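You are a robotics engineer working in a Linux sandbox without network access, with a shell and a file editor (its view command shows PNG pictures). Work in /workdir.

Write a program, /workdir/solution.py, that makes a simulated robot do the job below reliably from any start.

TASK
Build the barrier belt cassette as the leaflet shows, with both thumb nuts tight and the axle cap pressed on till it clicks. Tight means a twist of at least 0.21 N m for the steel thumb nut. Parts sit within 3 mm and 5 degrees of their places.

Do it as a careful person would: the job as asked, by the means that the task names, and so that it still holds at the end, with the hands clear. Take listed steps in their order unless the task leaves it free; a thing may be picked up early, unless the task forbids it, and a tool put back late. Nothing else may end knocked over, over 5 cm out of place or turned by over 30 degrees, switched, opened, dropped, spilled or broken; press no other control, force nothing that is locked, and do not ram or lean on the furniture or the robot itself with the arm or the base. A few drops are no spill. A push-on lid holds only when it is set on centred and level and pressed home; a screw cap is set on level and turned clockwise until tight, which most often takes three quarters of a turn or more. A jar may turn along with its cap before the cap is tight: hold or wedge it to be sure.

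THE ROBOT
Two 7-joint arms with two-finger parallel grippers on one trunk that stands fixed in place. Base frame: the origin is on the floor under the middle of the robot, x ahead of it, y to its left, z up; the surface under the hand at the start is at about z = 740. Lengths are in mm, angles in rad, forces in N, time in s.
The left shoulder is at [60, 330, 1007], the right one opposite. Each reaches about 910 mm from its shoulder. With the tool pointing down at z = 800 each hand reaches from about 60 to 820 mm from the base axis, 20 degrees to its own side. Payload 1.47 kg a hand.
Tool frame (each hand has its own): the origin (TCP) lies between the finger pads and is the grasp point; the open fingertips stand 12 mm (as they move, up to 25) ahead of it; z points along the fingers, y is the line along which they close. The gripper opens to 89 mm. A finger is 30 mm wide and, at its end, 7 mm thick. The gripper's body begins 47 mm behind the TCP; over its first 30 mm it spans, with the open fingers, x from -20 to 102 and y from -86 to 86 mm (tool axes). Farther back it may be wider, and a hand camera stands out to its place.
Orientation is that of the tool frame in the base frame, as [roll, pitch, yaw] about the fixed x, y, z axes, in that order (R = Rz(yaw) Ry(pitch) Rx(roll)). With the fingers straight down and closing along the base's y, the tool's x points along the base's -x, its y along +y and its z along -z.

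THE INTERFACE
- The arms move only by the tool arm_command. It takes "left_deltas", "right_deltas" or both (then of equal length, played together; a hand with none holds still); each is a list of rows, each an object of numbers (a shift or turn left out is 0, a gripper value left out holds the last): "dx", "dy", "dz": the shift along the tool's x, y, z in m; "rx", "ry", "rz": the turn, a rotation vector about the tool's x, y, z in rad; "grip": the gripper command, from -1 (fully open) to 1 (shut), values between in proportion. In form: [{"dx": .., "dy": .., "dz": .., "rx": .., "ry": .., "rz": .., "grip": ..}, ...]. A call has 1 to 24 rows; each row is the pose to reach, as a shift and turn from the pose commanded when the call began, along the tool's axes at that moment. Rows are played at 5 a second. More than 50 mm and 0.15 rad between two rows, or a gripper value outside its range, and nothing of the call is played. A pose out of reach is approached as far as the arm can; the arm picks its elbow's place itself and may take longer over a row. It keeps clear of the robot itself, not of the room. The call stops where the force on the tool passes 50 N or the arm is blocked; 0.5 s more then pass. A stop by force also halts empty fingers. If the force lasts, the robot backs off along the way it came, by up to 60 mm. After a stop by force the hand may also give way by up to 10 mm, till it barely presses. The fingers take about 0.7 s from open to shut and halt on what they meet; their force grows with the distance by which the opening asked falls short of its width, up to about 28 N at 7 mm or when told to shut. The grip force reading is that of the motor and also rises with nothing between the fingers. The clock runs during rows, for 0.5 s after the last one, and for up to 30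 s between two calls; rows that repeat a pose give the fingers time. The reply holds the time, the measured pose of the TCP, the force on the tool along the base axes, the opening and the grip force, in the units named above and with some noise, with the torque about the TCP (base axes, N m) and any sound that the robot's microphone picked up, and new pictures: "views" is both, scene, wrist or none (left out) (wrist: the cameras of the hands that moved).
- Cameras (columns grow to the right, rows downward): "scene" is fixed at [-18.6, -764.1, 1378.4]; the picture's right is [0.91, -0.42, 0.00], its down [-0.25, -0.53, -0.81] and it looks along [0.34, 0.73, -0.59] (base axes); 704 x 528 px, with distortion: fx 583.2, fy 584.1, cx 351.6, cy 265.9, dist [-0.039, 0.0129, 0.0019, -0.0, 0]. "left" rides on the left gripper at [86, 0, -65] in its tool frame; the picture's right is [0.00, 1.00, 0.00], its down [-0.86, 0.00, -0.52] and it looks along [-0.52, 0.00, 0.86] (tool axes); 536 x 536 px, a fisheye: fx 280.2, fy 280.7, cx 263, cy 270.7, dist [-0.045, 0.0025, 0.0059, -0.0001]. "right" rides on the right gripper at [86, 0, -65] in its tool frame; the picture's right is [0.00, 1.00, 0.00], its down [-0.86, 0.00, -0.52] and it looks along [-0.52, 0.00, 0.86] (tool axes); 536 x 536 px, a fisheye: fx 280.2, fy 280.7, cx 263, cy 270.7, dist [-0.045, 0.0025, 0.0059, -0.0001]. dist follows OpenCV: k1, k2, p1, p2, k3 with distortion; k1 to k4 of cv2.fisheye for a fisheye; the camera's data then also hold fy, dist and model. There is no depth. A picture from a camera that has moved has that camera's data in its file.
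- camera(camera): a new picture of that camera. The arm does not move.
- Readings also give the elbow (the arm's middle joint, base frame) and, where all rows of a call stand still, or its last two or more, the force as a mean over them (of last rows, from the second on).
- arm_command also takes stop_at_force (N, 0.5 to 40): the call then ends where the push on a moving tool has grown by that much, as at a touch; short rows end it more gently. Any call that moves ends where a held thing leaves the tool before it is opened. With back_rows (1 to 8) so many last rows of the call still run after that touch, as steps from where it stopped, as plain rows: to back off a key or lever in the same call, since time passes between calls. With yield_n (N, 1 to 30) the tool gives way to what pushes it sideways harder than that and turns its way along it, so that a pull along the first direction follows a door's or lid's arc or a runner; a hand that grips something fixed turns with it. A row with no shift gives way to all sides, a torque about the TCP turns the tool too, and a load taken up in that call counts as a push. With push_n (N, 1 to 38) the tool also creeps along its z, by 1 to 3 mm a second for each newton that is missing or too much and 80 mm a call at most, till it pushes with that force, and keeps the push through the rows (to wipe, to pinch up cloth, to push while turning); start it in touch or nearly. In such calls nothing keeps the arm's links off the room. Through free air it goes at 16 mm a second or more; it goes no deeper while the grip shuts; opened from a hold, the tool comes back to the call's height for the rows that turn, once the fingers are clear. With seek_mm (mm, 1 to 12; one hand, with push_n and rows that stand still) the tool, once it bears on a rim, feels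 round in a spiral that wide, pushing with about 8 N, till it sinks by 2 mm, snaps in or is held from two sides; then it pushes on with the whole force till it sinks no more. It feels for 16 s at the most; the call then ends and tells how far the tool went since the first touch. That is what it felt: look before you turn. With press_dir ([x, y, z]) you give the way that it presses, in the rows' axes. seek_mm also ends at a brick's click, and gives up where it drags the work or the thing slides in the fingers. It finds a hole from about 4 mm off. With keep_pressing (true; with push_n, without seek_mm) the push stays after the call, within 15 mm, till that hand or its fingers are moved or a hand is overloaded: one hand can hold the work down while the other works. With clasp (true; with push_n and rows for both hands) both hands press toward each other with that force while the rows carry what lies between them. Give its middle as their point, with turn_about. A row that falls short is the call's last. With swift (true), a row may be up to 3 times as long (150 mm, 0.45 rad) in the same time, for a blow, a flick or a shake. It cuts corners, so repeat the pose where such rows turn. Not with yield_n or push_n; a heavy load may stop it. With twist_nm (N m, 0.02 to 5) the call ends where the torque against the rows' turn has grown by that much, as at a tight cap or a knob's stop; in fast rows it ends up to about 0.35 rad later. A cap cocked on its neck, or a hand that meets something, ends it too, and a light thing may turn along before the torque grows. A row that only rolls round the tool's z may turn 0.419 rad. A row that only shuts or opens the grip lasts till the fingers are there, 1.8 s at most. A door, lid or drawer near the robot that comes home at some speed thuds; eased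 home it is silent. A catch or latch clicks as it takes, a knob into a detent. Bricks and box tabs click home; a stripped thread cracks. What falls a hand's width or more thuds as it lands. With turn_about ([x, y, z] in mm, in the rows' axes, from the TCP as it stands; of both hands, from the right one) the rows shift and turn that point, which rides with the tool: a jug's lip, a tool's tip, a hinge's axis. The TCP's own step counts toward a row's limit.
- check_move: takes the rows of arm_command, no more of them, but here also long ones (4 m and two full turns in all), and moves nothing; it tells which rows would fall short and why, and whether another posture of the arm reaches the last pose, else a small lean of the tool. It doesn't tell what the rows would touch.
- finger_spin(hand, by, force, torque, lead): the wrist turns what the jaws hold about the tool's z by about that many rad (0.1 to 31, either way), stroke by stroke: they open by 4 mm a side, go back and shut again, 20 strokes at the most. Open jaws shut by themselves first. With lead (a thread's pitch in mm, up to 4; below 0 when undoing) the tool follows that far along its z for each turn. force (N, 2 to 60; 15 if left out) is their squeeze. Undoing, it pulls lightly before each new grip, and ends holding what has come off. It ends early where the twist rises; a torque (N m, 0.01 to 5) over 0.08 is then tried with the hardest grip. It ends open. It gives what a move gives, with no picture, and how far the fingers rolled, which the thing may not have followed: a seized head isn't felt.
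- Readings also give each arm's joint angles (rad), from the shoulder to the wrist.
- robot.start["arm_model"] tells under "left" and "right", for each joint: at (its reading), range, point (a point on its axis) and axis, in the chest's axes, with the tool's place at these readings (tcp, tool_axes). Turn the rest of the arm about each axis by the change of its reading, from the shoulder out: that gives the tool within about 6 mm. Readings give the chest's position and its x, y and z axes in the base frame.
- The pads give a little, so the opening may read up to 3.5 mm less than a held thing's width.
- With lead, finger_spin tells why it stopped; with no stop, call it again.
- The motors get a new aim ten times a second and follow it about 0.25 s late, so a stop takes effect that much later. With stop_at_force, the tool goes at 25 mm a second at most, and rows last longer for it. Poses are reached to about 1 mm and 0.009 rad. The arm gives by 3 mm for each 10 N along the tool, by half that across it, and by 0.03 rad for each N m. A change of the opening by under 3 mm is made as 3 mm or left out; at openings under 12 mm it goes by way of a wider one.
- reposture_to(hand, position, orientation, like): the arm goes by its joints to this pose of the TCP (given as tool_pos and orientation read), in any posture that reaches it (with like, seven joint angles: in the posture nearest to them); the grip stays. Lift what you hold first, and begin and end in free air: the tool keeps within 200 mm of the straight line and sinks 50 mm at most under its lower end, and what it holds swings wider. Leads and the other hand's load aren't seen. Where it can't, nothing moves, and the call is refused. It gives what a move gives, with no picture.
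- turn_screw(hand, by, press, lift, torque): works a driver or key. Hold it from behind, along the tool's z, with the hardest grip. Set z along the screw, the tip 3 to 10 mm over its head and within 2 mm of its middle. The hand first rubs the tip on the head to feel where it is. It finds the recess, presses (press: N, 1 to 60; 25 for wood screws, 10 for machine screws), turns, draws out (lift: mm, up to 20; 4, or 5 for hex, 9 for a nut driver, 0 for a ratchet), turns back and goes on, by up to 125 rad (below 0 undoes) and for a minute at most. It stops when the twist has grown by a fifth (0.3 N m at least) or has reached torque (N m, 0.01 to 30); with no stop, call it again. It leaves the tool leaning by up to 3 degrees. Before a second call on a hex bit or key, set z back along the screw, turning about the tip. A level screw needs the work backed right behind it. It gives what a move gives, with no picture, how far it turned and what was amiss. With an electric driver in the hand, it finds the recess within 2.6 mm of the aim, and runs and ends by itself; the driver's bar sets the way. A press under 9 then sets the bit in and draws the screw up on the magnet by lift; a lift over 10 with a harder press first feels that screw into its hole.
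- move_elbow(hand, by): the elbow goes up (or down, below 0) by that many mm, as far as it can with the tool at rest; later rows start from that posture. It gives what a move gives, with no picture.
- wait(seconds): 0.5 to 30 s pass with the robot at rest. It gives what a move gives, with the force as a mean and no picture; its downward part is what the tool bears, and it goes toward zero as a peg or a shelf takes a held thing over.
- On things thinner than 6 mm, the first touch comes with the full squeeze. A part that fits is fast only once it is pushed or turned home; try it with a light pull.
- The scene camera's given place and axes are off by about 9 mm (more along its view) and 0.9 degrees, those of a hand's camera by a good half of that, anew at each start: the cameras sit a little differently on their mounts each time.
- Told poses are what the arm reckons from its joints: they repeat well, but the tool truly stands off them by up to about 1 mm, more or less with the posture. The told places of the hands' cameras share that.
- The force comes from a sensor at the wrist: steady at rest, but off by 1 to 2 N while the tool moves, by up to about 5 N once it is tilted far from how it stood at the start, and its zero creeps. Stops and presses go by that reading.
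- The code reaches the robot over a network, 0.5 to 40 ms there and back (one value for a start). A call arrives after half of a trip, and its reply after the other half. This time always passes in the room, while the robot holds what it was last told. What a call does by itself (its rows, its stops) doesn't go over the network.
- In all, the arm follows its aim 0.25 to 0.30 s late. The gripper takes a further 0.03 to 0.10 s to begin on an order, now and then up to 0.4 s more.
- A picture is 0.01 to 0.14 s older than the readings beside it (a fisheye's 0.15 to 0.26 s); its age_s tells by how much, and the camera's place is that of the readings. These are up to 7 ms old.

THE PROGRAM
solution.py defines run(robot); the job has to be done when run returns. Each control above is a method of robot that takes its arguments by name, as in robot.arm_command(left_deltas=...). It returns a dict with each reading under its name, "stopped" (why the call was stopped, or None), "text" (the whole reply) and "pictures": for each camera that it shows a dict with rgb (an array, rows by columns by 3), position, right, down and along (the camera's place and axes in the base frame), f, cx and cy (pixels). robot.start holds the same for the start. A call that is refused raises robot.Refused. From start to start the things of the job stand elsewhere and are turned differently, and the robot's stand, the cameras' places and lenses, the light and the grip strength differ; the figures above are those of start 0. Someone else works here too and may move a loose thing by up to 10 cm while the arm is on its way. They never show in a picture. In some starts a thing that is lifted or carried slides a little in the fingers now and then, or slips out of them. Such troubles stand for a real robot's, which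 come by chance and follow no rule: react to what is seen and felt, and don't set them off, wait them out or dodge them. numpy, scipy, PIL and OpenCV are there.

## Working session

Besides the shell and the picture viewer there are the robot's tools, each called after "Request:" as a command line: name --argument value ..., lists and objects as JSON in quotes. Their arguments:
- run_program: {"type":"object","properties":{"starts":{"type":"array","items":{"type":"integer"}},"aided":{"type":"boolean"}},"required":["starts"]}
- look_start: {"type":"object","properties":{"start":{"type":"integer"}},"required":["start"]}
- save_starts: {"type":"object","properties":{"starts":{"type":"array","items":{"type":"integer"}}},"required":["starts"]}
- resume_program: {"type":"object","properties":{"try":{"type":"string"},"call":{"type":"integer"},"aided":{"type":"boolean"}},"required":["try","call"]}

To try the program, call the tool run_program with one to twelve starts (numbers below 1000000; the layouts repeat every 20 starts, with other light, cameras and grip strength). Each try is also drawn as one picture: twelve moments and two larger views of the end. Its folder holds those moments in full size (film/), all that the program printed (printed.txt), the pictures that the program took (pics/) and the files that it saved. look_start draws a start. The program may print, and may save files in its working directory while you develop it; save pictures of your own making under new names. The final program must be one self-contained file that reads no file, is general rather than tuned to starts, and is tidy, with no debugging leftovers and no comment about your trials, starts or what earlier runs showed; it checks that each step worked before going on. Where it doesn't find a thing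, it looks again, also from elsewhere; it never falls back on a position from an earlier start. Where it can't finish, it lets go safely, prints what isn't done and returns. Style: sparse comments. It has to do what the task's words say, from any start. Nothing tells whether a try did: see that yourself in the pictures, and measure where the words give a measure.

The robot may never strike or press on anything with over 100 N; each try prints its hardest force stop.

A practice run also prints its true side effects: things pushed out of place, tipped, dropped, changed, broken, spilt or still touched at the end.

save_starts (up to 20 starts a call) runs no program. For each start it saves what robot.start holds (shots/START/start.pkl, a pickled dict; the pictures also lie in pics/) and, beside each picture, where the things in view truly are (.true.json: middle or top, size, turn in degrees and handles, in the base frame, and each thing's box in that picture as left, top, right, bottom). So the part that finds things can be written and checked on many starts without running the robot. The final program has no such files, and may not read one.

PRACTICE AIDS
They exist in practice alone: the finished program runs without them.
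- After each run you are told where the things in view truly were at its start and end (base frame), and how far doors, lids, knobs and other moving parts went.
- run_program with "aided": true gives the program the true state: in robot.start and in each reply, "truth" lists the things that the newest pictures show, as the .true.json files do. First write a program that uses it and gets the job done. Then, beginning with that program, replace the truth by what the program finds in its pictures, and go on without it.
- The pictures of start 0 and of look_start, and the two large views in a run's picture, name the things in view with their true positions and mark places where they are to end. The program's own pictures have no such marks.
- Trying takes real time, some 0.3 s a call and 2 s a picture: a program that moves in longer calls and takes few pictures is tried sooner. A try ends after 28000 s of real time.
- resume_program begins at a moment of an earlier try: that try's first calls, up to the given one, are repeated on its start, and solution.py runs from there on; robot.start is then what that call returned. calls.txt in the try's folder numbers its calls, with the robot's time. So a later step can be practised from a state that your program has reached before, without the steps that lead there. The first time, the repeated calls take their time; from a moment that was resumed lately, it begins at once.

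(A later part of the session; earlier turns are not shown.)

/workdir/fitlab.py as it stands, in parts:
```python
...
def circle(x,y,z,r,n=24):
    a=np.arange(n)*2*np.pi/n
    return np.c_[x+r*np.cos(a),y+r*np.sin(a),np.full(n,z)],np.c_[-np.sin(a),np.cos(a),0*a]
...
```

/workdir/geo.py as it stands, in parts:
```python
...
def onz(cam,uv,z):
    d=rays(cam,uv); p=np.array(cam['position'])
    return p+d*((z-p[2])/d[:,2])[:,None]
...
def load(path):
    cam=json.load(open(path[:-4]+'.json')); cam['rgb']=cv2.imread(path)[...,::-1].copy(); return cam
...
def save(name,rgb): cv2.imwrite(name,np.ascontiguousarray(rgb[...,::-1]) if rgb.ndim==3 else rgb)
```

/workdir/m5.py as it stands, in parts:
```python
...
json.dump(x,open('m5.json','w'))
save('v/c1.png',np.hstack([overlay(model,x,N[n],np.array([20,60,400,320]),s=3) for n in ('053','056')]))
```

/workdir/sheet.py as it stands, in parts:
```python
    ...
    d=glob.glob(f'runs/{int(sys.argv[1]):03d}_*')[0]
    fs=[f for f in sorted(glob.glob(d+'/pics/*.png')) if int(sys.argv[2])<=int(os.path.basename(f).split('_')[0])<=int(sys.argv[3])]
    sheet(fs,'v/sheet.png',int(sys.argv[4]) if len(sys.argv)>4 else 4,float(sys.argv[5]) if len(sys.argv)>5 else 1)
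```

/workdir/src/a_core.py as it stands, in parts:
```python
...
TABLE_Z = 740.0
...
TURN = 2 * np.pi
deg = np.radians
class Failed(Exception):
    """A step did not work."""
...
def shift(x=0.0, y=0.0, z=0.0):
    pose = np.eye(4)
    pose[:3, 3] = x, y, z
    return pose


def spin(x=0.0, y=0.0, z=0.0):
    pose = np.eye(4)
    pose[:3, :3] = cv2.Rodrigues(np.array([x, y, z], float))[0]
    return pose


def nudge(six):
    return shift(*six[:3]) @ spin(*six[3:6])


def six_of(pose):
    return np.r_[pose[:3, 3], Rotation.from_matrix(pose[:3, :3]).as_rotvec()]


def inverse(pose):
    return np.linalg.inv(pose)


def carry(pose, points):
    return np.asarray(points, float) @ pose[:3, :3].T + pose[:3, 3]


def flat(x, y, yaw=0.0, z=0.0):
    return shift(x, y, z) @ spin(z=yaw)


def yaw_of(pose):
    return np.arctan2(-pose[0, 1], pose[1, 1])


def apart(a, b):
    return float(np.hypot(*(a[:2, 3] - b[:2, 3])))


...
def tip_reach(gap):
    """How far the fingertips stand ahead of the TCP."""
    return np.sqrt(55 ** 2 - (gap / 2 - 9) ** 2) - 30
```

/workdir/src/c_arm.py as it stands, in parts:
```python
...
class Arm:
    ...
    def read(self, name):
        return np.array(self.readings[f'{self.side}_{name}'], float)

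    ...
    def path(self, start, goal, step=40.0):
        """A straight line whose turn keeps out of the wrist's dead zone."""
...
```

View /workdir/v/sheet.png

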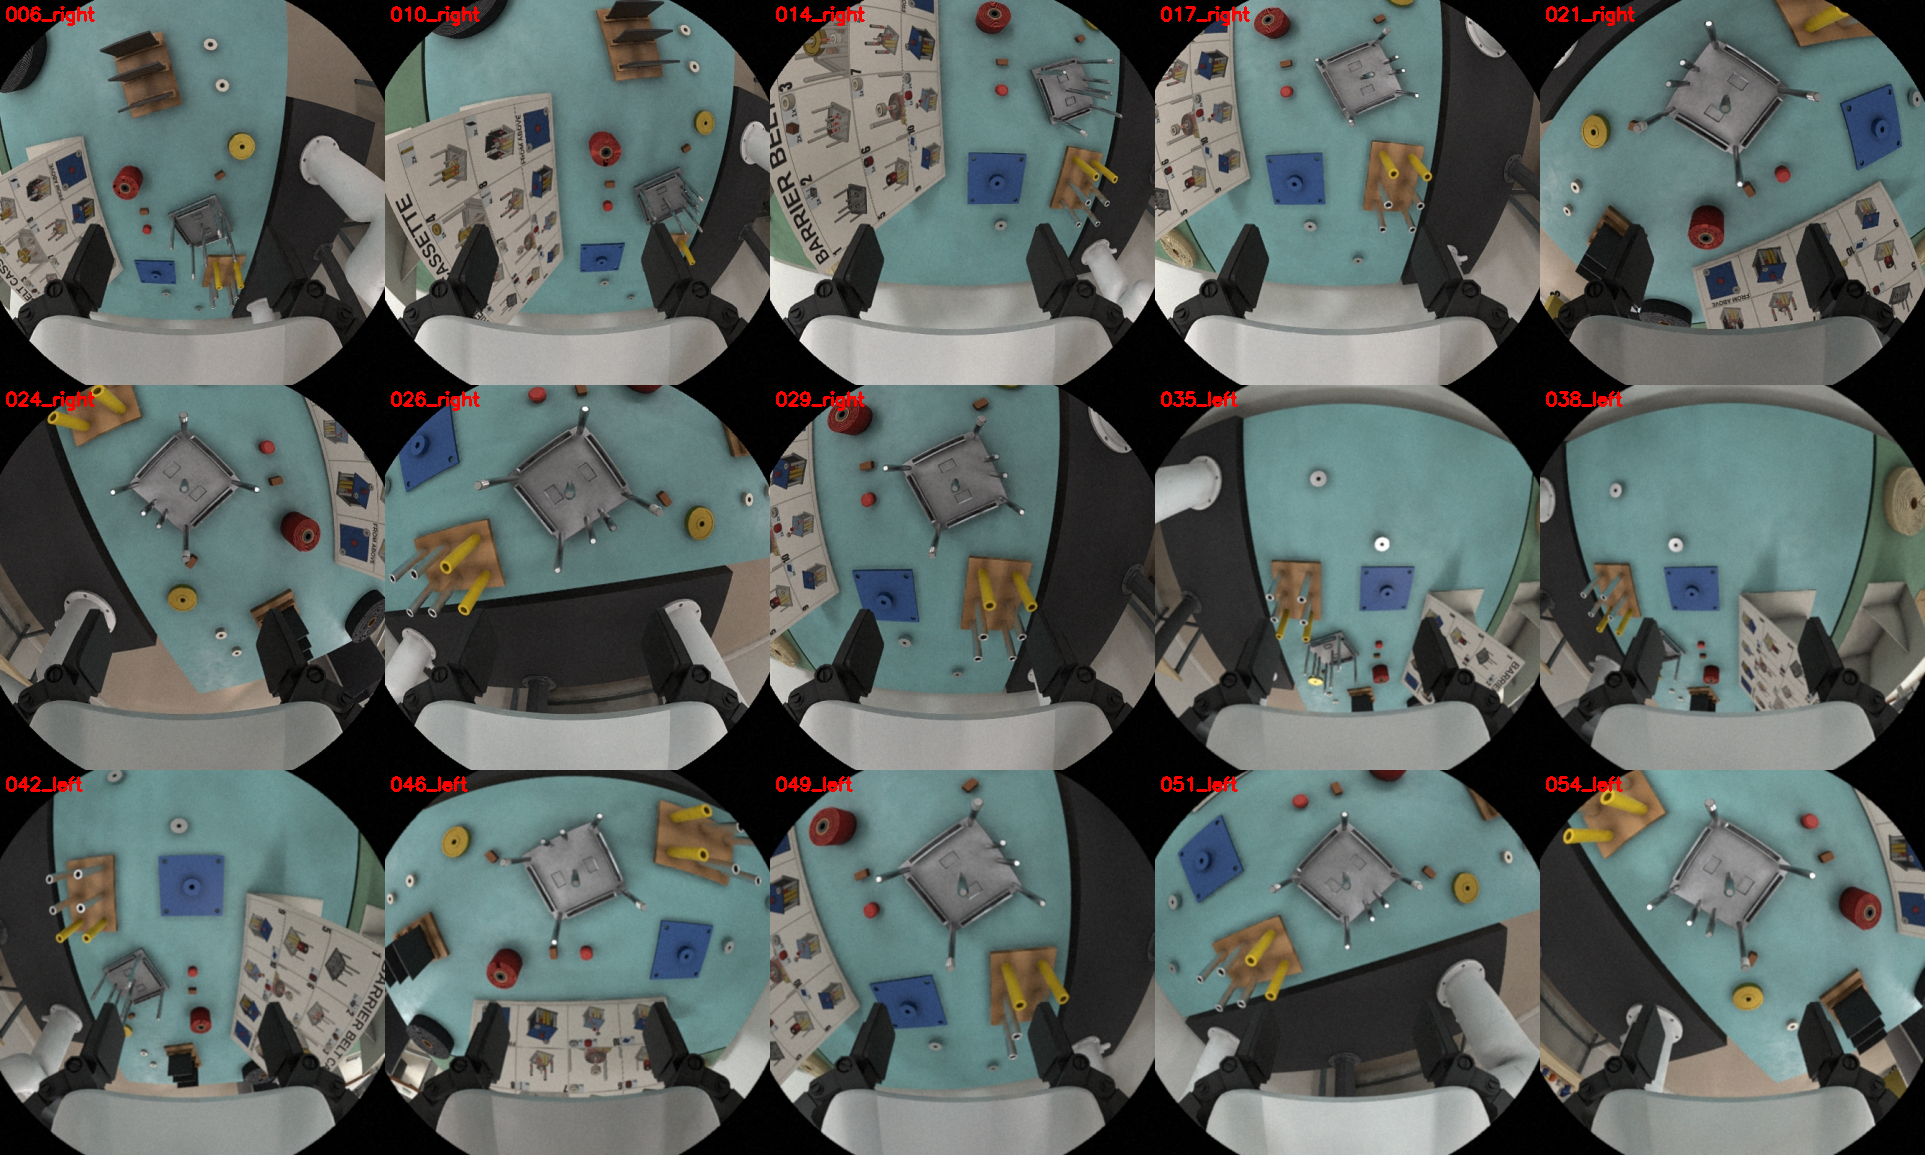

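```bash
cd /workdir && cat > src/b_shapes.py <<'EOF'


# Shapes

Solid = namedtuple('Solid', 'x y low high half_x half_y round')


def post(radius, high, low=0.0, x=0.0, y=0.0):
    return Solid(x, y, low, high, radius, radius, True)


def block(half_x, half_y, high, low=0.0, x=0.0, y=0.0):
    return Solid(x, y, low, high, half_x, half_y, False)


def ring(radius, z, count=16, x=0.0, y=0.0):
    """Edge points round a level circle, as rows of place and direction."""
    angle = (np.arange(count) + 0.5) * TURN / count
    cos, sin = np.cos(angle), np.sin(angle)
    return np.c_[x + radius * cos, y + radius * sin, np.full(count, z), -sin, cos, np.zeros(count)]


def line(start, end, count):
    start, way = np.array(start, float), np.subtract(end, start)
    share = (np.arange(count)[:, None] + 1) / (count + 1)
    return np.c_[start + share * way, np.tile(way / np.linalg.norm(way), (count, 1))]


def frame(half_x, half_y, z, count_x, count_y, x=0.0, y=0.0):
    corners = [(x + a * half_x, y + b * half_y, z) for a, b in ((-1, -1), (1, -1), (1, 1), (-1, 1), (-1, -1))]
    return np.vstack([line(corners[i], corners[i + 1], (count_x, count_y)[i % 2]) for i in range(4)])


def move_edges(pose, edges):
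    return np.c_[carry(pose, edges[:, :3]), edges[:, 3:] @ pose[:3, :3].T]


@dataclass
class Shape:
    """What a thing looks like in its own frame: bulk, level edges, upright flanks and colour spots."""
    solids: list
    rims: list
    spots: list = field(default_factory=list)
    flanks: list = field(default_factory=list)

    def __add__(self, other):
        return Shape(self.solids + other.solids, self.rims + other.rims,
                     self.spots + other.spots, self.flanks + other.flanks)

    def moved(self, pose):
        """For shifts and quarter turns about z."""
        def move(solid):
            x, y, low = carry(pose, (solid.x, solid.y, solid.low))
            halves = np.abs(pose[:2, :2]) @ (solid.half_x, solid.half_y)
            return Solid(x, y, low, solid.high + pose[2, 3], *halves, solid.round)
        return Shape([move(solid) for solid in self.solids], [move_edges(pose, rim) for rim in self.rims],
                     [(colour, move_edges(pose, points)) for colour, points in self.spots],
                     [move(solid) for solid in self.flanks])

    def edges(self, eye):
        edges = list(self.rims)
        for solid in self.flanks:
            x, y = eye[0] - solid.x, eye[1] - solid.y
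            spread = np.arccos(min(1, solid.half_x / np.hypot(x, y)))
            for angle in np.arctan2(y, x) + np.array([-spread, spread]):
                at = solid.x + solid.half_x * np.cos(angle), solid.y + solid.half_x * np.sin(angle)
                edges.append(line((*at, solid.low), (*at, solid.high), int((solid.high - solid.low) / 11) + 2))
        return np.vstack(edges)


def blocked(points, eye, solids, margin=-0.15):
    """Which points the solids hide from the eye."""
    rays = eye - points
    rays = np.where(np.abs(rays) < 1e-6, 1e-6, rays)
    hidden = np.zeros(len(points), bool)
    for solid in solids:
        low = np.array([solid.x - solid.half_x, solid.y - solid.half_y, solid.low]) - margin
        high = np.array([solid.x + solid.half_x, solid.y + solid.half_y, solid.high]) + margin
        a, b = (low - points) / rays, (high - points) / rays
        enter, leave = np.minimum(a, b).max(1).clip(0), np.maximum(a, b).min(1).clip(None, 1)
        if solid.round:
            offset, level = points[:, :2] - (solid.x, solid.y), rays[:, :2]
            nearest = np.clip(-(offset * level).sum(1) / (level ** 2).sum(1), enter, np.maximum(enter, leave))
            leave[np.linalg.norm(offset + nearest[:, None] * level, axis=1) > solid.half_x + margin] = -1
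        hidden |= leave > enter
    return hidden


def gripper(gap):
    """The hand as boxes in the tool frame; the last two are the camera and its stalk."""
    tip, half = tip_reach(gap), gap / 2
    boxes = [block(22, 52, -47, -70, x=4), block(29, 52, -70, -100, x=2), block(38, 52, -100, -260),
             block(12, 15, -80, -120, x=-43)]
    for side in (-1, 1):
        boxes += [block(15, 3.5, tip, tip - 10, y=side * (half + 3.5)),
                  block(15, 7, tip - 10, tip - 42, y=side * (half + 7)),
                  block(8, 12, tip - 38, tip - 56, y=side * (half + 19)),
                  block(8, 19, tip - 56, tip - 90, y=side * (min(half, 35) + 33))]
    return boxes + [block(17, 14, -60, -100, x=88), block(22, 6, -85, -125, x=52)]


def disc(radius, bore, height, colour):
    spots = [(colour, ring(0.55 * (radius + bore), height, 8)), ('table', ring(radius + 9, height, 12))]
    rims = [ring(radius, height, 12 + 4 * int(radius / 4))]
    if bore:
        spots.append(('dark', ring(1, height, 3)))
        rims.append(ring(bore, height, 12))
    return Shape([post(radius, height)], rims, spots)


def tube(radius, height, colour):
    spots = [(colour, ring(0.5 * radius + 2.3, height, 8)), ('dark', ring(2, height, 4))]
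    return Shape([post(radius, height)], [ring(radius, height), ring(4.6, height, 12)], spots, [post(radius, height)])


PLATE = 12.0
CORNERS = [(49, 49), (-49, -49), (49, -49), (-49, 49)]
STUDS = CORNERS[2:]
PINS = [(11, -51), (-11, -51)]
SLOTS = [flat(-52.3, 0, np.pi / 2), flat(0, 52.3), flat(52.3, 0, np.pi / 2)]
AXLE_TOP, ROD_TOP, STUD_TOP, PIN_TOP, SLOT_TOP, POCKET_TOP = 138.0, 114.0, 126.0, 96.0, 24.0, 15.0


def base_shape():
    rods = [(0, 0, AXLE_TOP)] + [(x, y, STUD_TOP if (x, y) in STUDS else ROD_TOP) for x, y in CORNERS]
    shape = Shape([block(59, 59, PLATE - 1)], [frame(59, 59, PLATE - 1, 16, 16)],
                  [('grey', frame(38, 38, PLATE, 3, 3)), ('table', frame(70, 70, 0, 3, 3))])
    for x, y, top in rods + [(x, y, PIN_TOP) for x, y in PINS]:
        shape += Shape([post(4, top - 3, PLATE, x, y)], [ring(2.9 if top == STUD_TOP else 2.2, top, 8, x, y)],
                       flanks=[post(3.9, top - 14, PLATE, x, y)])
    for slot in SLOTS:
        shape += Shape([block(40, 4.2, SLOT_TOP)], [frame(37.3, 2.45, SLOT_TOP, 8, 1)],
                       [('dark', line((-37, 0, SLOT_TOP), (37, 0, SLOT_TOP), 6))]).moved(slot)
    return shape + Shape([], [frame(7.6, 11.6, POCKET_TOP - 0.5, 2, 4, x) for x in (-25, 25)])


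SHAPES = {
    'base': base_shape(),
    'pad': Shape([block(6, 10, 13.5)], [frame(6, 10, 13.5, 4, 7)],
                 [('brown', frame(3, 7, 13.5, 1, 3)), ('table', ring(21, 13.5, 12))]),
    'bush': disc(11.9, 4.4, 14, 'grey'),
    'drum': disc(26.4, 4.5, 13.5, 'yellow'),
    'spool': disc(27.5, 4.5, 50, 'red'),
    'nut': disc(14.6, 4.1, 16.3, 'grey'),
    'cap': disc(11, 0, 16, 'red'),
    'roller': tube(8.3, 88, 'yellow'),
    'pillar': tube(7.8, 93.5, 'grey'),
    'panel': Shape([block(37, 2, 92)], [frame(36.8, 1.9, 92, 12, 2)], [('dark', line((-37, 0, 92), (37, 0, 92), 12))]),
    'lid': Shape([block(60, 60, 6), post(15.7, 20)],
                 [frame(60, 60, 6, 12, 12), ring(15.7, 20), ring(4.85, 20, 12)]
                 + [ring(4.9, 6, 8, x, y) for x, y in CORNERS],
                 [('blue', frame(45, 45, 6, 3, 3)), ('table', frame(70, 70, 0, 3, 3))]),
}
EOF
cat > src/b_vision.py <<'EOF'


# Vision

def ramp(value, zero, one):
    return np.clip((value - zero) / (one - zero), 0, 1)


def sample(image, pixels):
    rows = pixels.reshape(len(pixels), -1, 2).astype(np.float32)
    values = cv2.remap(image, rows, None, cv2.INTER_LINEAR)
    return values.reshape(pixels.shape[:-1] + image.shape[2:])


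class View:
    """One picture of a hand camera."""

    def __init__(self, picture, arm):
        self.arm, self.hand, self.gap = arm, arm.pose, arm.gap
        self.told = shift(*np.subtract(picture['position'], (0, 0, TABLE_Z)))
        axes = np.array([picture['right'], picture['down'], picture['along']], float).T
        self.told[:3, :3] = Rotation.from_matrix(axes).as_matrix()
        self.focal = np.array([picture['f'], picture['fy']])
        self.centre = np.array([picture['cx'], picture['cy']])
        self.lens = np.r_[picture['dist'][::-1], 1]
        self.image = cv2.GaussianBlur(np.asarray(picture['rgb'], np.float32), (0, 0), 0.6)
        self.colours = self.classify()

    @property
    def eye(self):
        return self.told @ self.arm.mount

    def classify(self):
        """How well each pixel matches each colour, judged against the table's own."""
        red, green, blue = cv2.split(np.log(cv2.GaussianBlur(self.image, (0, 0), 0.7) + 8))
        warm, cool, light = red - green, blue - green, np.maximum(red, green)
        table = (warm < -0.13) & (cool - warm > 0.1) & (cool < 0.2) & (light > 4)
        if table.sum() < 500:
            raise Failed('the table is not in view')
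        teal = np.median(warm[table])
        warm, cool, light = warm - teal, cool - np.median(cool[table]), light - np.median(light[table])
        self.raw = warm, cool, light
        dark = ramp(light, -0.45, -0.8)
        return {
            'table': ramp(warm, 0.2, 0.12) * ramp(np.abs(cool), 0.2, 0.12) * ramp(light, -0.9, -0.7),
            'grey': ramp(warm, 0.15, 0.25) * ramp(warm, 0.62, 0.52) * ramp(np.abs(cool), 0.25, 0.15) * (1 - dark),
            'brown': ramp(warm, 0.45, 0.6) * ramp(warm, 1.1, 0.95) * ramp(cool, -0.05, -0.15) * ramp(cool, -0.7, -0.5),
            'yellow': ramp(cool, -0.45, -0.7),
            'red': ramp(warm, 0.85, 1.1),
            'blue': ramp(cool, 0.2, 0.35),
            'dark': dark,
        }

    def pixels(self, seen):
        """Projects points given in the camera's frame."""
        off = np.hypot(seen[..., 0], seen[..., 1]) + 1e-9
        angle = np.arctan2(off, seen[..., 2])
        return seen[..., :2] * (angle * np.polyval(self.lens, angle ** 2) / off)[..., None] * self.focal + self.centre

    def project(self, points):
        return self.pixels(carry(inverse(self.eye), points))

    def inside(self, pixels):
        size = self.image.shape[0]
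        return (np.abs(pixels - size / 2).max(-1) < size / 2 - 5) & (np.linalg.norm(pixels - size / 2, axis=-1) < 0.53 * size)

    def shows(self, points, things=()):
        """Which points are in the picture and hidden neither by the hand nor by the (shape, pose) things."""
        eye = self.eye[:3, 3]
        shown = self.inside(self.project(points))
        for solids, pose, margin in [(gripper(self.gap)[:-2], self.hand, 0.8)] + [
                (shape.solids, pose, -0.15) for shape, pose in things]:
            local = inverse(pose)
            shown &= ~blocked(carry(local, points), carry(local, eye), solids, margin)
        return shown

    def nearest_edges(self, seen, width):
        """For model edges in the camera's frame: the picture's edge next to each, its normal, and if there is one."""
        at = self.pixels(seen[:, :3])
        along = self.pixels(seen[:, :3] + 0.1 * seen[:, 3:]) - at
        along /= np.linalg.norm(along, axis=1, keepdims=True) + 1e-9
        across = along[:, ::-1] * (-1, 1)
        offsets = np.arange(-width - 1.5, width + 1.51, 0.25)
        lanes = at[:, None] + offsets[:, None] * across[:, None]
        profile = sum(sample(self.image, lanes + step * along[:, None]) for step in (-1, 0, 1)) / 3
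        slope = np.linalg.norm(profile[:, 6:] - profile[:, :-6], axis=2)
        before, middle, after = slope[:, :-2], slope[:, 1:-1], slope[:, 2:]
        offsets = offsets[4:-4]
        merit = ((middle >= before) & (middle > after)) * middle * np.exp(-0.5 * (offsets / width) ** 2)
        best = np.arange(len(at)), merit.argmax(1)
        bend = np.minimum(before[best] - 2 * middle[best] + after[best], -1e-6)
        offset = offsets[best[1]] + 0.125 * np.clip((before[best] - after[best]) / bend, -2, 2)
        return at + offset[:, None] * across, across, merit.max(1) > 11


Sighting = namedtuple('Sighting', 'view shape place others', defaults=[()])


def fit(sightings, spread, widths=(4, 2.5, 1.5, 1.5), start=None):
    """Fits values, with the given spread about zero, so that each sighting's shape at place(values) lies on
    the picture's edges. Returns them and, for each sighting, the share of its edges that were found."""
    spread = np.array(spread, float)
    values = np.zeros(len(spread)) if start is None else np.array(start, float)
    for width in widths:
        pairs = []
        for view, shape, place, others in sightings:
            pose = place(values)
            edges = shape.edges(carry(inverse(pose), view.eye[:3, 3]))
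            edges = edges[view.shows(carry(pose, edges[:, :3]), [(shape, pose), *others])]
            if len(edges) < 6:
                return values, np.zeros(len(sightings))
            lens = inverse(view.eye)
            pairs.append((view, place, lens, edges[:, :3], *view.nearest_edges(move_edges(lens @ pose, edges), width)))

        def misses(trial):
            return [((view.pixels(carry(lens @ place(trial), points)) - target) * across).sum(1)
                    for view, place, lens, points, target, across, _ in pairs]

        found = np.concatenate([pair[-1] for pair in pairs])
        miss = np.concatenate(misses(values))
        slopes = np.array([np.concatenate(misses(values + step)) - miss for step in np.diag(spread * 0.01)]).T / 0.01
        change = np.zeros(len(values))
        for scale in np.geomspace(width, max(0.35, width / 6), 6):
            weight = found / (1 + ((miss + slopes @ change) / scale) ** 2) / max(0.6, width / 3) ** 2
            change = -np.linalg.solve(slopes.T @ (weight[:, None] * slopes) + np.eye(len(values)),
                                      slopes.T @ (weight * miss) + values / spread)
        values = values + change * spread
    return values, np.array([np.mean(pair[-1] & (np.abs(miss) < 0.9)) for pair, miss in zip(pairs, misses(values))])


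def refine(view, shape, pose, others=(), spread=(5, 5, 0.1, 0.5), widths=(4, 2.5, 1.5, 1.5)):
    """Fits x, y, yaw and height of a standing thing."""
    def place(values):
        return pose @ flat(*values)
    values, support = fit([Sighting(view, shape, place, others)], spread, widths)
    return place(values), support[0]


def colour_match(view, shape, pose, others=()):
    """The worst share of a group of the shape's spots that have their colour."""
    shares = [1.0]
    for colour, spots in shape.spots:
        points = carry(pose, spots[:, :3])
        points = points[view.shows(points, [(shape, pose), *others])]
        if len(points) >= len(spots) / 3:
            shares.append(sample(view.colours[colour], view.project(points)).mean())
        elif colour != 'table':
            shares.append(0.0)
    return min(shares)


def candidates(view, shape, around, reach, yaws, step=2.0, count=4):
    """The likeliest poses of a standing shape within reach of a pose, by edge directions and colours."""
    edges = np.vstack(shape.rims)
    edges = edges[::len(edges) // 130 + 1]
    inner = int(reach / step)
    border = int(max(np.hypot(*part[:, :2].T).max() for part in [edges] + [s for _, s in shape.spots]) / step) + 2
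    axis = np.arange(-inner - border, inner + border + 1) * step
    grid = np.stack(np.meshgrid(axis, axis, [0], indexing='ij'), -1)[:, :, 0] + around[:3, 3]
    planes, layers = {}, {}

    def layer(z, channel):
        if z not in planes:
            pixels = view.project(grid + (0, 0, z))
            scale = step * view.focal[0] / max(view.eye[2, 3] - around[2, 3] - z, 50)
            image = np.log(sample(cv2.GaussianBlur(view.image, (0, 0), 0.4 * scale), pixels) + 20)
            dx, dy = np.gradient(image, axis=(0, 1))
            tensor = np.dstack([(dx * dx - dy * dy).sum(2), 2 * (dx * dy).sum(2)])
            tensor *= (view.inside(pixels) / ((dx * dx + dy * dy).sum(2) + 0.012))[..., None]
            planes[z] = pixels, cv2.GaussianBlur(tensor, (0, 0), 0.6)
        if (z, channel) not in layers:
            pixels, tensor = planes[z]
            layers[z, channel] = (sample(view.colours[channel], pixels) if channel in view.colours else
                                  tensor @ np.float32([-np.cos(channel * TURN / 12), -np.sin(channel * TURN / 12)]))
        return layers[z, channel]

    scores = np.zeros((len(yaws), 2 * inner + 1, 2 * inner + 1), np.float32)
    for score, yaw in zip(scores, yaws):
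        for colour, part, weight in [(None, edges, 1)] + [(*spot, 1 / len(shape.spots)) for spot in shape.spots]:
            total = np.zeros_like(score)
            for x, y, z, tx, ty, _ in move_edges(spin(z=yaw), part):
                i, j = border + round(x / step), border + round(y / step)
                channel = colour or round(np.arctan2(ty, tx) * 12 / np.pi) % 12
                total += layer(round(z), channel)[i:i + len(score), j:j + len(score)]
            score += total * (weight / len(part))
    best, found = scores.max(0), []
    for _ in range(count):
        i, j = np.unravel_index(best.argmax(), best.shape)
        x, y, z = grid[border + i, border + j]
        found.append((flat(x, y, yaws[scores[:, i, j].argmax()], z), best[i, j]))
        cv2.circle(best, (int(j), int(i)), int(16 / step), -1, -1)
    return found
EOF
cat > lab.py <<'EOF'
import glob,os,json,time,pickle
exec(''.join(open(f'/workdir/src/{n}.py').read() for n in ('a_core','b_shapes','b_vision','c_arm')))
from geo import save
TRUTH=json.load(open('/workdir/truth20.json'))
NOM=shift(86,0,-65);NOM[:3,:3]=Rotation.from_matrix(np.array([[0,1,0],[-.8548,0,-.5189],[-.5189,0,.8548]]).T).as_matrix()
class FakeArm:
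    def __init__(s,side): s.side=side;s.mount=np.eye(4);s.gap=88.8;s.pose=np.eye(4)
def views(folder,gap=88.8):
    arms={k:FakeArm(k) for k in ('left','right')};out={'left':[],'right':[]}
    for f in sorted(glob.glob(folder+'/pics/*.png')):
        n=os.path.basename(f)[:-4];side=n.split('_')[1]
        if side=='scene' or n.startswith('000'): continue
        p=json.load(open(f[:-4]+'.json'));p['rgb']=cv2.imread(f)[...,::-1]
        v=View(p,arms[side]);v.hand=v.told@inverse(NOM);v.name=n;out[side].append(v)
    return out
def truth(start,name): return [flat(t['centre'][0],t['centre'][1],deg(t['yaw']),t['foot_top_z'][0]-740) for t in TRUTH[str(start%20)] if t['name'].endswith(name)]
def show(v,things,s=3,box=None,pad=12):
    P=[]
    for shape,pose in things:
        e=shape.edges(carry(inverse(pose),v.eye[:3,3]));p=carry(pose,e[:,:3]);P.append(v.project(p[v.shows(p,things)]))
    uv=np.vstack(P) if P else np.zeros((0,2))
    if box is None: box=np.r_[np.maximum(uv.min(0)-pad,0),np.minimum(uv.max(0)+pad,535)].astype(int)
    box=np.array(box)
    im=cv2.resize(v.image[box[1]:box[3],box[0]:box[2]].clip(0,255).astype(np.uint8),None,fx=s,fy=s,interpolation=cv2.INTER_CUBIC)
    for p in uv: cv2.circle(im,tuple(int(a) for a in ((p-box[:2]+.5)*s-.5)*16),16,(255,0,255),-1,cv2.LINE_AA,4)
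    return im
def tile(ims,name='v/c1.png',cols=4,size=None):
    if size: ims=[cv2.resize(i,None,fx=size/max(i.shape[:2]),fy=size/max(i.shape[:2]),interpolation=cv2.INTER_AREA) for i in ims]
    h=max(i.shape[0] for i in ims);w=max(i.shape[1] for i in ims)
    ims=[np.pad(i,((0,h-i.shape[0]),(0,w-i.shape[1]),(0,0))) for i in ims]
    while len(ims)%cols: ims.append(ims[0]*0)
    save('/workdir/'+name,np.vstack([np.hstack(ims[i:i+cols]) for i in range(0,len(ims),cols)]))
np.set_printoptions(precision=2,suppress=True,linewidth=160)
EOF
cat > t1.py <<'EOF'
from lab import *
B=SHAPES['base']
for s in range(20,30):
    V=views(f'runs/007_start{s}');tb=truth(s,'base')[0];t0=time.time()
    out=[]
    for v in V['right'][2:4]+V['left'][2:3]:
        c=candidates(v,B,shift(440,-50),250,np.arange(72)*TURN/72,step=3,count=2)
        out.append(f"{apart(c[0][0],tb):4.0f} {np.degrees(six_of(inverse(tb)@c[0][0])[5]):4.0f} {c[0][1]:.2f} {c[1][1]:.2f}")
    print(s,' | '.join(out),round(time.time()-t0,1))
EOF
python3 t1.py
```

```text
20    6   -1 1.14 0.81 |    6  179 1.00 0.73 |    9   -1 1.10 0.86 0.8
21    4    1 1.11 0.84 |    5    1 1.15 0.90 |    3    1 1.13 0.85 0.7
22   10   -2 1.09 0.81 |    8   -2 1.07 0.75 |    4    3 1.04 0.81 0.8
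23    8   -0 0.92 0.79 |   11 -180 0.96 0.84 |   15    5 0.97 0.86 0.8
24   10   -2 1.17 0.81 |    5   -2 0.97 0.77 |    8    3 0.88 0.78 0.8
25    7   -3 0.85 0.74 |    9    2 0.98 0.73 |   12    2 0.99 0.87 0.8
26    6  177 0.95 0.80 |   10  177 0.97 0.80 |    3   -3 0.95 0.83 0.8
27   11    2 1.10 0.76 |    6 -178 0.99 0.77 |    7    2 0.96 0.92 0.8
28    1   -2 1.08 0.88 |    4   -2 0.99 0.85 |    5   -2 0.98 0.87 0.8
29    9    2 1.12 0.79 |    6    2 0.92 0.78 |    1    2 0.91 0.85 0.8
```

```bash
cd /workdir && cat >> src/b_vision.py <<'EOF'


def best_quarter(views, shape, pose):
    """Settles which way round a nearly square thing stands."""
    turns = [pose @ spin(z=quarter * TURN / 4) for quarter in range(4)]
    return max(turns, key=lambda turned: sum(refine(view, shape, turned, widths=(1.5,))[1] for view in views))


def calibrate(views, shape, around):
    """Finds how the camera sits on its mount from views of one thing. Returns the thing's pose and support."""
    arm = views[0].arm
    arm.mount = np.eye(4)
    poses = [candidates(view, shape, around, 36, np.arange(120) * TURN / 120, count=1)[0][0] for view in views]
    poses = [refine(view, shape, pose, spread=(5, 5, 0.05, 10), widths=(5, 4, 3, 2))[0]
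             for view, pose in zip(views, poses)]
    terms = np.vstack([np.c_[np.eye(3)[:, :2], -view.told[:3, :3]] for view in views])
    x, y, *offset = np.linalg.lstsq(terms, np.concatenate([pose[:3, 3] for pose in poses]), rcond=None)[0]
    arm.mount = shift(*offset)
    pose = best_quarter(views, shape, flat(x, y, yaw_of(poses[0])))

    def placer(eye):
        return lambda values: eye @ inverse(nudge(values)) @ inverse(eye) @ pose @ flat(*values[6:])

    values, support = fit([Sighting(view, shape, placer(view.eye)) for view in views],
                          (3, 3, 3, 0.01, 0.01, 0.01, 3, 3, 0.05), (3, 2, 1.5, 1.5))
    arm.mount = arm.mount @ nudge(values)
    return pose @ flat(*values[6:]), support.min()
EOF
cat > t2.py <<'EOF'
from lab import *
B=SHAPES['base'];M={}
for s in range(20,30):
    V=views(f'runs/007_start{s}');tb=truth(s,'base')[0]
    for side in V:
        t0=time.time();vs=V[side][-4:]
        p,sup=calibrate(vs,B,tb@shift(8,-7));M[s,side]=vs[0].arm.mount,p
        d=six_of(inverse(tb)@p);m=six_of(vs[0].arm.mount)
        r=[refine(v,B,p,spread=(3,3,.05,3),widths=(2,1.5,1.5)) for v in vs]
        e=np.array([six_of(inverse(p)@q) for q,_ in r])
        print(s,side[0],'d',d[:2],f'{np.degrees(d[5]):5.1f} sup {sup:.2f}',m[:3].round(1),(m[3:]*1000).round(),'scatter',e[:,:3].std(0),f'{e[:,5].std()*1000:.1f}',round(time.time()-t0,1))
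pickle.dump(M,open('cal7.pkl','wb'))
EOF
python3 t2.py
```

```text
20 l d [-0.8  -0.29]  -0.1 sup 0.77 [ 0.5 -3.7 -2.7] [ 2. -0.  0.] scatter [0.21 0.17 0.36] 1.5 1.1
20 r d [-0.49 -0.16]  -0.3 sup 0.76 [-1.7  0.1 -1. ] [-11.  -1.  -2.] scatter [0.18 0.05 0.17] 1.4 1.1
21 l d [0.07 0.01]  -0.8 sup 0.63 [-0.7  1.5  1.2] [11.  6.  6.] scatter [0.13 0.38 0.23] 0.4 1.1
21 r d [-0.14  0.04]  -0.0 sup 0.75 [ 0.7  4.4 -8.4] [ 6. -2. -1.] scatter [0.07 0.1  0.32] 1.0 1.1
22 l d [ 0.39 -0.46]  -0.4 sup 0.69 [-1.8  0.1 -8.7] [-5.  5.  2.] scatter [0.08 0.14 0.24] 0.6 1.1
22 r d [-0.08 -0.07]  -0.6 sup 0.76 [1.3 6.4 0.3] [-2. 11.  8.] scatter [0.06 0.1  0.18] 1.1 1.1
23 l d [2.11 0.77]  -0.2 sup 0.68 [  1.4   3.6 -13.1] [-0.  8.  7.] scatter [0.1  0.31 0.53] 1.2 1.0
23 r d [1.15 0.25]   0.7 sup 0.69 [ 5.   2.2 10.1] [ 2. 11. -4.] scatter [0.25 0.25 0.24] 1.6 1.0
24 l d [-1.03 -0.84]   0.2 sup 0.73 [  2.1  -3.1 -10.2] [ 2.  0. -2.] scatter [0.27 0.16 0.27] 4.4 1.1
24 r d [-0.96  0.39]  -0.0 sup 0.80 [ 4.8  2.3 -5.3] [ 0. -3. -2.] scatter [0.11 0.16 0.62] 1.7 1.0
25 l d [-0.47  1.4 ]   0.3 sup 0.79 [-1.6 -2.8 -2.2] [-5. -2. -6.] scatter [0.15 0.15 0.38] 1.7 1.0
25 r d [-1.03 -0.66]   0.6 sup 0.76 [ -2.3  -0.3 -11.6] [ 2. -3. -5.] scatter [0.21 0.11 0.47] 1.0 1.0
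26 l d [ 1.05 -0.21]  -0.6 sup 0.69 [  7.1   2.3 -10.1] [ 4. -1. -0.] scatter [0.18 0.32 0.3 ] 1.6 1.0
26 r d [ 1.34 -0.14]  -0.2 sup 0.80 [-4.4 -3.4 -7.4] [-3. -7. -3.] scatter [0.07 0.02 0.37] 1.3 1.0
27 l d [-0.21 -0.3 ]   0.5 sup 0.80 [1.6 2.  4.5] [-1. -5. -3.] scatter [0.04 0.04 0.13] 1.1 1.0
27 r d [-0.26  0.55]   0.4 sup 0.74 [ 3.   0.6 -5.7] [-2.  9.  4.] scatter [0.21 0.2  0.23] 1.4 1.0
28 l d [-0.76 -0.5 ]  -0.8 sup 0.76 [ 5.   5.4 -1.9] [ 2. -1.  1.] scatter [0.06 0.13 0.18] 1.1 1.0
28 r d [0.94 0.08]  -0.3 sup 0.67 [-2.4 -0.8 -6.5] [ 1. -0.  1.] scatter [0.35 0.21 0.66] 1.2 1.1
29 l d [ 0.01 -1.03]  -0.1 sup 0.66 [-3.  -2.  -8.7] [1. 5. 6.] scatter [0.11 0.27 0.46] 1.6 1.0
29 r d [ 0.73 -0.39]  -0.1 sup 0.78 [ 1.8 -0.8 -3.8] [-4. 13. 10.] scatter [0.03 0.11 0.16] 1.6 1.0
```

```bash
cd /workdir && cat > t3.py <<'EOF'
from lab import *
M=pickle.load(open('cal7.pkl','rb'));S={}
for s in range(20,30):
    V=views(f'runs/007_start{s}')
    things=[(k,p) for k in SHAPES for p in truth(s,k)]
    for side in V:
        V[side][0].arm.mount=M[s,side][0]
        for v in V[side]:
            raw=np.dstack(v.raw)
            for k,p in things:
                d=v.eye[:3,3]-p[:3,3]-(0,0,SHAPES[k].solids[0].high)
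                if np.hypot(*d[:2])>.75*d[2]: continue
                for col,sp in SHAPES[k].spots:
                    P=carry(p,sp[:,:3]);P=P[v.shows(P,[(SHAPES[a],b) for a,b in things])]
                    if len(P)>=.8*len(sp): S.setdefault((k,col),[]).append(np.median(sample(raw,v.project(P)),0))
for k,a in S.items():
    a=np.array(a);print(k,len(a),*[np.percentile(a[:,i],[0,5,50,95,100]) for i in range(3)])
EOF
python3 t3.py
```

```text
('roller', 'yellow') 55 [0.32 0.38 0.43 0.45 0.48] [-1.07 -1.06 -0.87 -0.62 -0.53] [0.02 0.07 0.18 0.31 0.34]
('roller', 'dark') 56 [0.47 0.48 0.53 0.6  0.61] [-1.76 -1.72 -1.48 -1.24 -0.99] [-1.11 -1.07 -0.71 -0.35 -0.22]
('pillar', 'grey') 67 [0.23 0.23 0.29 0.32 0.33] [-0.08 -0.06 -0.03 -0.    0.  ] [-0.2  -0.05  0.15  0.29  0.35]
('pillar', 'dark') 68 [0.26 0.27 0.33 0.45 0.5 ] [-0.33 -0.21 -0.05 -0.    0.  ] [-1.59 -1.36 -1.05 -0.71 -0.5 ]
('bush', 'grey') 103 [0.23 0.25 0.28 0.3  0.31] [-0.07 -0.07 -0.05 -0.05 -0.03] [0.05 0.21 0.29 0.37 0.44]
('bush', 'table') 100 [-0.03 -0.02  0.01  0.04  0.05] [-0.02 -0.01  0.    0.01  0.01] [-0.23 -0.14 -0.05  0.05  0.1 ]
('bush', 'dark') 108 [0.13 0.21 0.29 0.32 0.33] [-0.15 -0.12 -0.09 -0.06 -0.04] [-1.33 -1.18 -0.82 -0.24  0.02]
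('base', 'grey') 109 [0.23 0.24 0.26 0.27 0.28] [-0.01 -0.01  0.01  0.02  0.03] [-0.42 -0.32 -0.09  0.02  0.08]
('base', 'table') 94 [-0.01  0.    0.02  0.03  0.04] [-0.01 -0.01  0.01  0.02  0.02] [-0.36 -0.32 -0.19 -0.13 -0.09]
('base', 'dark') 337 [0.16 0.22 0.25 0.27 0.28] [-0.03 -0.01  0.01  0.03  0.04] [-1.45 -1.31 -0.86 -0.41  0.02]
('drum', 'yellow') 45 [0.27 0.35 0.43 0.45 0.47] [-0.81 -0.8  -0.76 -0.64 -0.41] [-0.05  0.01  0.23  0.56  0.61]
('drum', 'table') 42 [-0.02 -0.01  0.01  0.04  0.05] [-0.01 -0.01  0.    0.01  0.01] [-0.22 -0.21 -0.08 -0.01  0.02]
('drum', 'dark') 46 [0.15 0.23 0.39 0.45 0.49] [-1.26 -1.23 -1.01 -0.52 -0.4 ] [-1.7  -1.38 -1.03 -0.34 -0.17]
('pad', 'brown') 116 [0.44 0.51 0.59 0.63 0.64] [-0.32 -0.31 -0.28 -0.22 -0.18] [-0.4  -0.36 -0.24 -0.17 -0.11]
('pad', 'table') 113 [-0.04 -0.01  0.    0.04  0.05] [-0.01 -0.    0.    0.01  0.01] [-0.18 -0.13 -0.02  0.07  0.12]
('panel', 'dark') 58 [0.09 0.13 0.3  0.35 0.37] [-0.08 -0.07 -0.02  0.01  0.01] [-1.22 -0.94 -0.79 -0.6  -0.4 ]
('spool', 'red') 43 [1.07 1.09 1.14 1.17 1.19] [-0.1  -0.1  -0.08 -0.07 -0.07] [-0.42 -0.36 -0.22 -0.14 -0.12]
('spool', 'table') 40 [-0.02 -0.01  0.01  0.05  0.06] [-0.01 -0.01 -0.    0.    0.01] [-0.46 -0.3  -0.11  0.02  0.05]
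('spool', 'dark') 46 [0.12 0.21 0.28 0.33 0.35] [-0.11 -0.03  0.01  0.07  0.11] [-2.67 -2.63 -2.38 -1.88 -1.48]
```

```bash
cd /workdir && python3 - <<'EOF'
import re
s=open('src/b_vision.py').read()
a=s.index("        dark = ramp(light, -0.45");b=s.index("    def pixels")
s=s[:a]+'''        return {
            'table': ramp(warm, 0.18, 0.11) * ramp(np.abs(cool), 0.17, 0.09) * ramp(light, -0.9, -0.7),
            'grey': ramp(warm, 0.1, 0.18) * ramp(warm, 0.5, 0.4) * ramp(np.abs(cool), 0.2, 0.13) * ramp(light, -0.7, -0.5),
            'brown': ramp(warm, 0.34, 0.44) * ramp(warm, 0.9, 0.8) * ramp(cool, -0.1, -0.17) * ramp(cool, -0.58, -0.45),
            'yellow': ramp(cool, -0.35, -0.5),
            'red': ramp(warm, 0.75, 0.95),
            'blue': ramp(cool, 0.15, 0.28),
            'dark': ramp(light, -0.1, -0.5),
        }

'''+s[b:]
open('src/b_vision.py','w').write(s)
EOF
cat > t4.py <<'EOF'
from lab import *
import sys
M=pickle.load(open('cal7.pkl','rb'));S={}
YAWS={'pad':np.arange(12)*np.pi/12,'panel':np.arange(36)*np.pi/36,'lid':np.arange(18)*np.pi/36}
for s in range(20,30):
    V=views(f'runs/007_start{s}');t0=time.time()
    for side in V:
        V[side][0].arm.mount=M[s,side][0]
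        for v in V[side][:-4]:
            for k in SHAPES:
                if k=='base': continue
                z=12 if k in('roller','pillar','panel') else 0
                c=v.eye[:3,3]-v.hand[:3,0]*50
                for p,sc in candidates(v,SHAPES[k],shift(c[0],c[1],z),230,YAWS.get(k,[0]),count=6):
                    q,sup=refine(v,SHAPES[k],p,spread=(3,3,.1 if k in YAWS else 1e-3,.3),widths=(2.5,1.5))
                    S.setdefault(k,[]).append((s,v.name,q,sc,sup,colour_match(v,SHAPES[k],q)))
    print(s,time.time()-t0)
pickle.dump(S,open('cand.pkl','wb'))
EOF
python3 t4.py | tail -1; cat > t5.py <<'EOF'
from lab import *
S=pickle.load(open('cand.pkl','rb'))
for k,L in S.items():
    if k in('lid','nut','cap'):
        a=np.array([l[3:] for l in L]);a=a[np.argsort(-a[:,0]*a[:,1]*a[:,2])]
        print(k,*[a[i] for i in range(0,100,7)]);continue
    ok=np.array([min(apart(l[2],t) for t in truth(l[0],k))<5 for l in L]);a=np.array([l[3:] for l in L])
    print(k,ok.sum(),'true',*[np.percentile(a[ok,i],[5,25,50]) for i in range(3)])
    m=a[:,0]*a[:,1]*a[:,2]
    F=[i for i in np.argsort(-m) if not ok[i]][:4]
    print('   false',*[(L[i][0],L[i][1][:3],int(min(apart(L[i][2],t) for t in truth(L[i][0],k))),a[i]) for i in F])
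    best=[max([m[i] for i,l in enumerate(L) if l[0]==s and apart(l[2],t)<5]+[0]) for s in range(20,30) for t in truth(s,k)]
    print('   best true',np.sort(best)[:6],'false',m[F])
EOF
python3 t5.py
```

```text
29 3.4706103801727295
pad 42 true [1.5  1.55 1.6 ] [0.5  0.68 0.86] [0.98 1.   1.  ]
   false (29, '013', 6, array([1.38, 0.82, 0.96])) (23, '006', 6, array([1.6 , 0.55, 1.  ])) (21, '042', 8, array([1.54, 0.59, 0.94])) (24, '017', 6, array([1.63, 0.55, 0.96]))
   best true [0.   0.97 1.12 1.15 1.26 1.32] false [1.08 0.87 0.86 0.85]
bush 59 true [1.59 1.71 1.75] [1. 1. 1.] [0.76 0.98 1.  ]
   false (28, '038', 466, array([1.57, 0.78, 0.92])) (28, '038', 403, array([1.6 , 0.81, 0.83])) (23, '042', 218, array([1.6 , 0.59, 0.91])) (29, '042', 721, array([1.61, 0.59, 0.9 ]))
   best true [1.65 1.71 1.73 1.75 1.75 1.75] false [1.12 1.09 0.87 0.86]
drum 29 true [1.65 1.72 1.76] [0.96 1.   1.  ] [0.63 0.97 1.  ]
   false (28, '017', 31, array([0.77, 0.56, 0.41])) (26, '010', 29, array([0.74, 0.56, 0.28])) (23, '035', 249, array([0.91, 0.35, 0.35])) (23, '042', 30, array([0.76, 0.29, 0.5 ]))
   best true [1.77 1.77 1.77 1.77 1.78 1.79] false [0.18 0.12 0.11 0.11]
spool 37 true [1.44 1.58 1.62] [0.56 0.6  0.67] [0.56 0.75 0.75]
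   false (29, '017', 17, array([1.16, 0.56, 0.68])) (26, '042', 30, array([1.17, 0.4 , 0.75])) (21, '038', 36, array([1.29, 0.33, 0.74])) (27, '017', 41, array([1.21, 0.35, 0.73]))
   best true [0.79 0.81 0.98 1.04 1.07 1.2 ] false [0.44 0.35 0.32 0.31]
nut [1.78 1.   1.  ] [1.73 1.   1.  ] [1.71 1.   1.  ] [1.69 1.   1.  ] [1.75 1.   0.95] [1.62 1.   1.  ] [1.48 1.   0.99] [1.55 0.42 1.  ] [1.5  0.39 0.99] [1.48 0.36 1.  ] [1.56 0.33 1.  ] [1.56 0.33 0.99] [1.56 0.33 0.97] [1.55 0.33 0.93] [1.52 0.33 0.86]
cap [1.84 1.   1.  ] [1.69 0.95 1.  ] [1.61 0.9  0.96] [1.64 0.9  0.86] [1.59 0.65 1.  ] [0.98 0.65 0.42] [0.93 0.65 0.41] [1.01 0.5  0.42] [1.03 0.45 0.42] [0.98 0.55 0.33] [0.91 0.45 0.42] [0.97 0.4  0.42] [1.02 0.35 0.42] [0.98 0.4  0.36] [0.9 0.5 0.3]
roller 55 true [1.18 1.31 1.46] [0.77 0.88 0.92] [0.39 0.87 0.98]
   false (26, '017', 381, array([1.35, 0.44, 0.99])) (26, '035', 46, array([1.22, 0.42, 0.88])) (29, '017', 344, array([1.17, 0.4 , 0.92])) (26, '013', 391, array([1.24, 0.35, 0.96]))
   best true [1.33 1.37 1.37 1.38 1.4  1.41] false [0.58 0.45 0.43 0.42]
pillar 85 true [1.36 1.56 1.62] [0.69 0.77 0.85] [0.97 0.99 1.  ]
   false (26, '042', 463, array([1.4 , 0.56, 0.87])) (22, '042', 389, array([1.38, 0.56, 0.77])) (29, '006', 727, array([1.53, 0.44, 0.89])) (21, '042', 468, array([1.45, 0.44, 0.92]))
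   best true [1.18 1.2  1.27 1.31 1.32 1.32] false [0.69 0.6  0.59 0.58]
panel 44 true [1.5  1.57 1.65] [0.54 0.6  0.8 ] [0.97 1.   1.  ]
   false (21, '035', 241, array([1.64, 1.  , 1.  ])) (26, '017', 367, array([1.66, 0.96, 0.99])) (27, '042', 109, array([1.7 , 0.93, 1.  ])) (23, '035', 243, array([1.59, 1.  , 0.98]))
   best true [0. 0. 0. 0. 0. 0.] false [1.64 1.59 1.58 1.56]
lid [1.56 1.   1.  ] [1.49 1.   1.  ] [1.52 0.91 1.  ] [1.5  0.84 1.  ] [1.42 0.8  1.  ] [0.96 0.37 0.75] [0.9  0.32 0.75] [0.94 0.29 0.75] [0.93 0.28 0.75] [0.89 0.28 0.74] [0.86 0.27 0.75] [0.86 0.26 0.75] [0.91 0.24 0.74] [0.91 0.22 0.75] [0.85 0.22 0.75]
```

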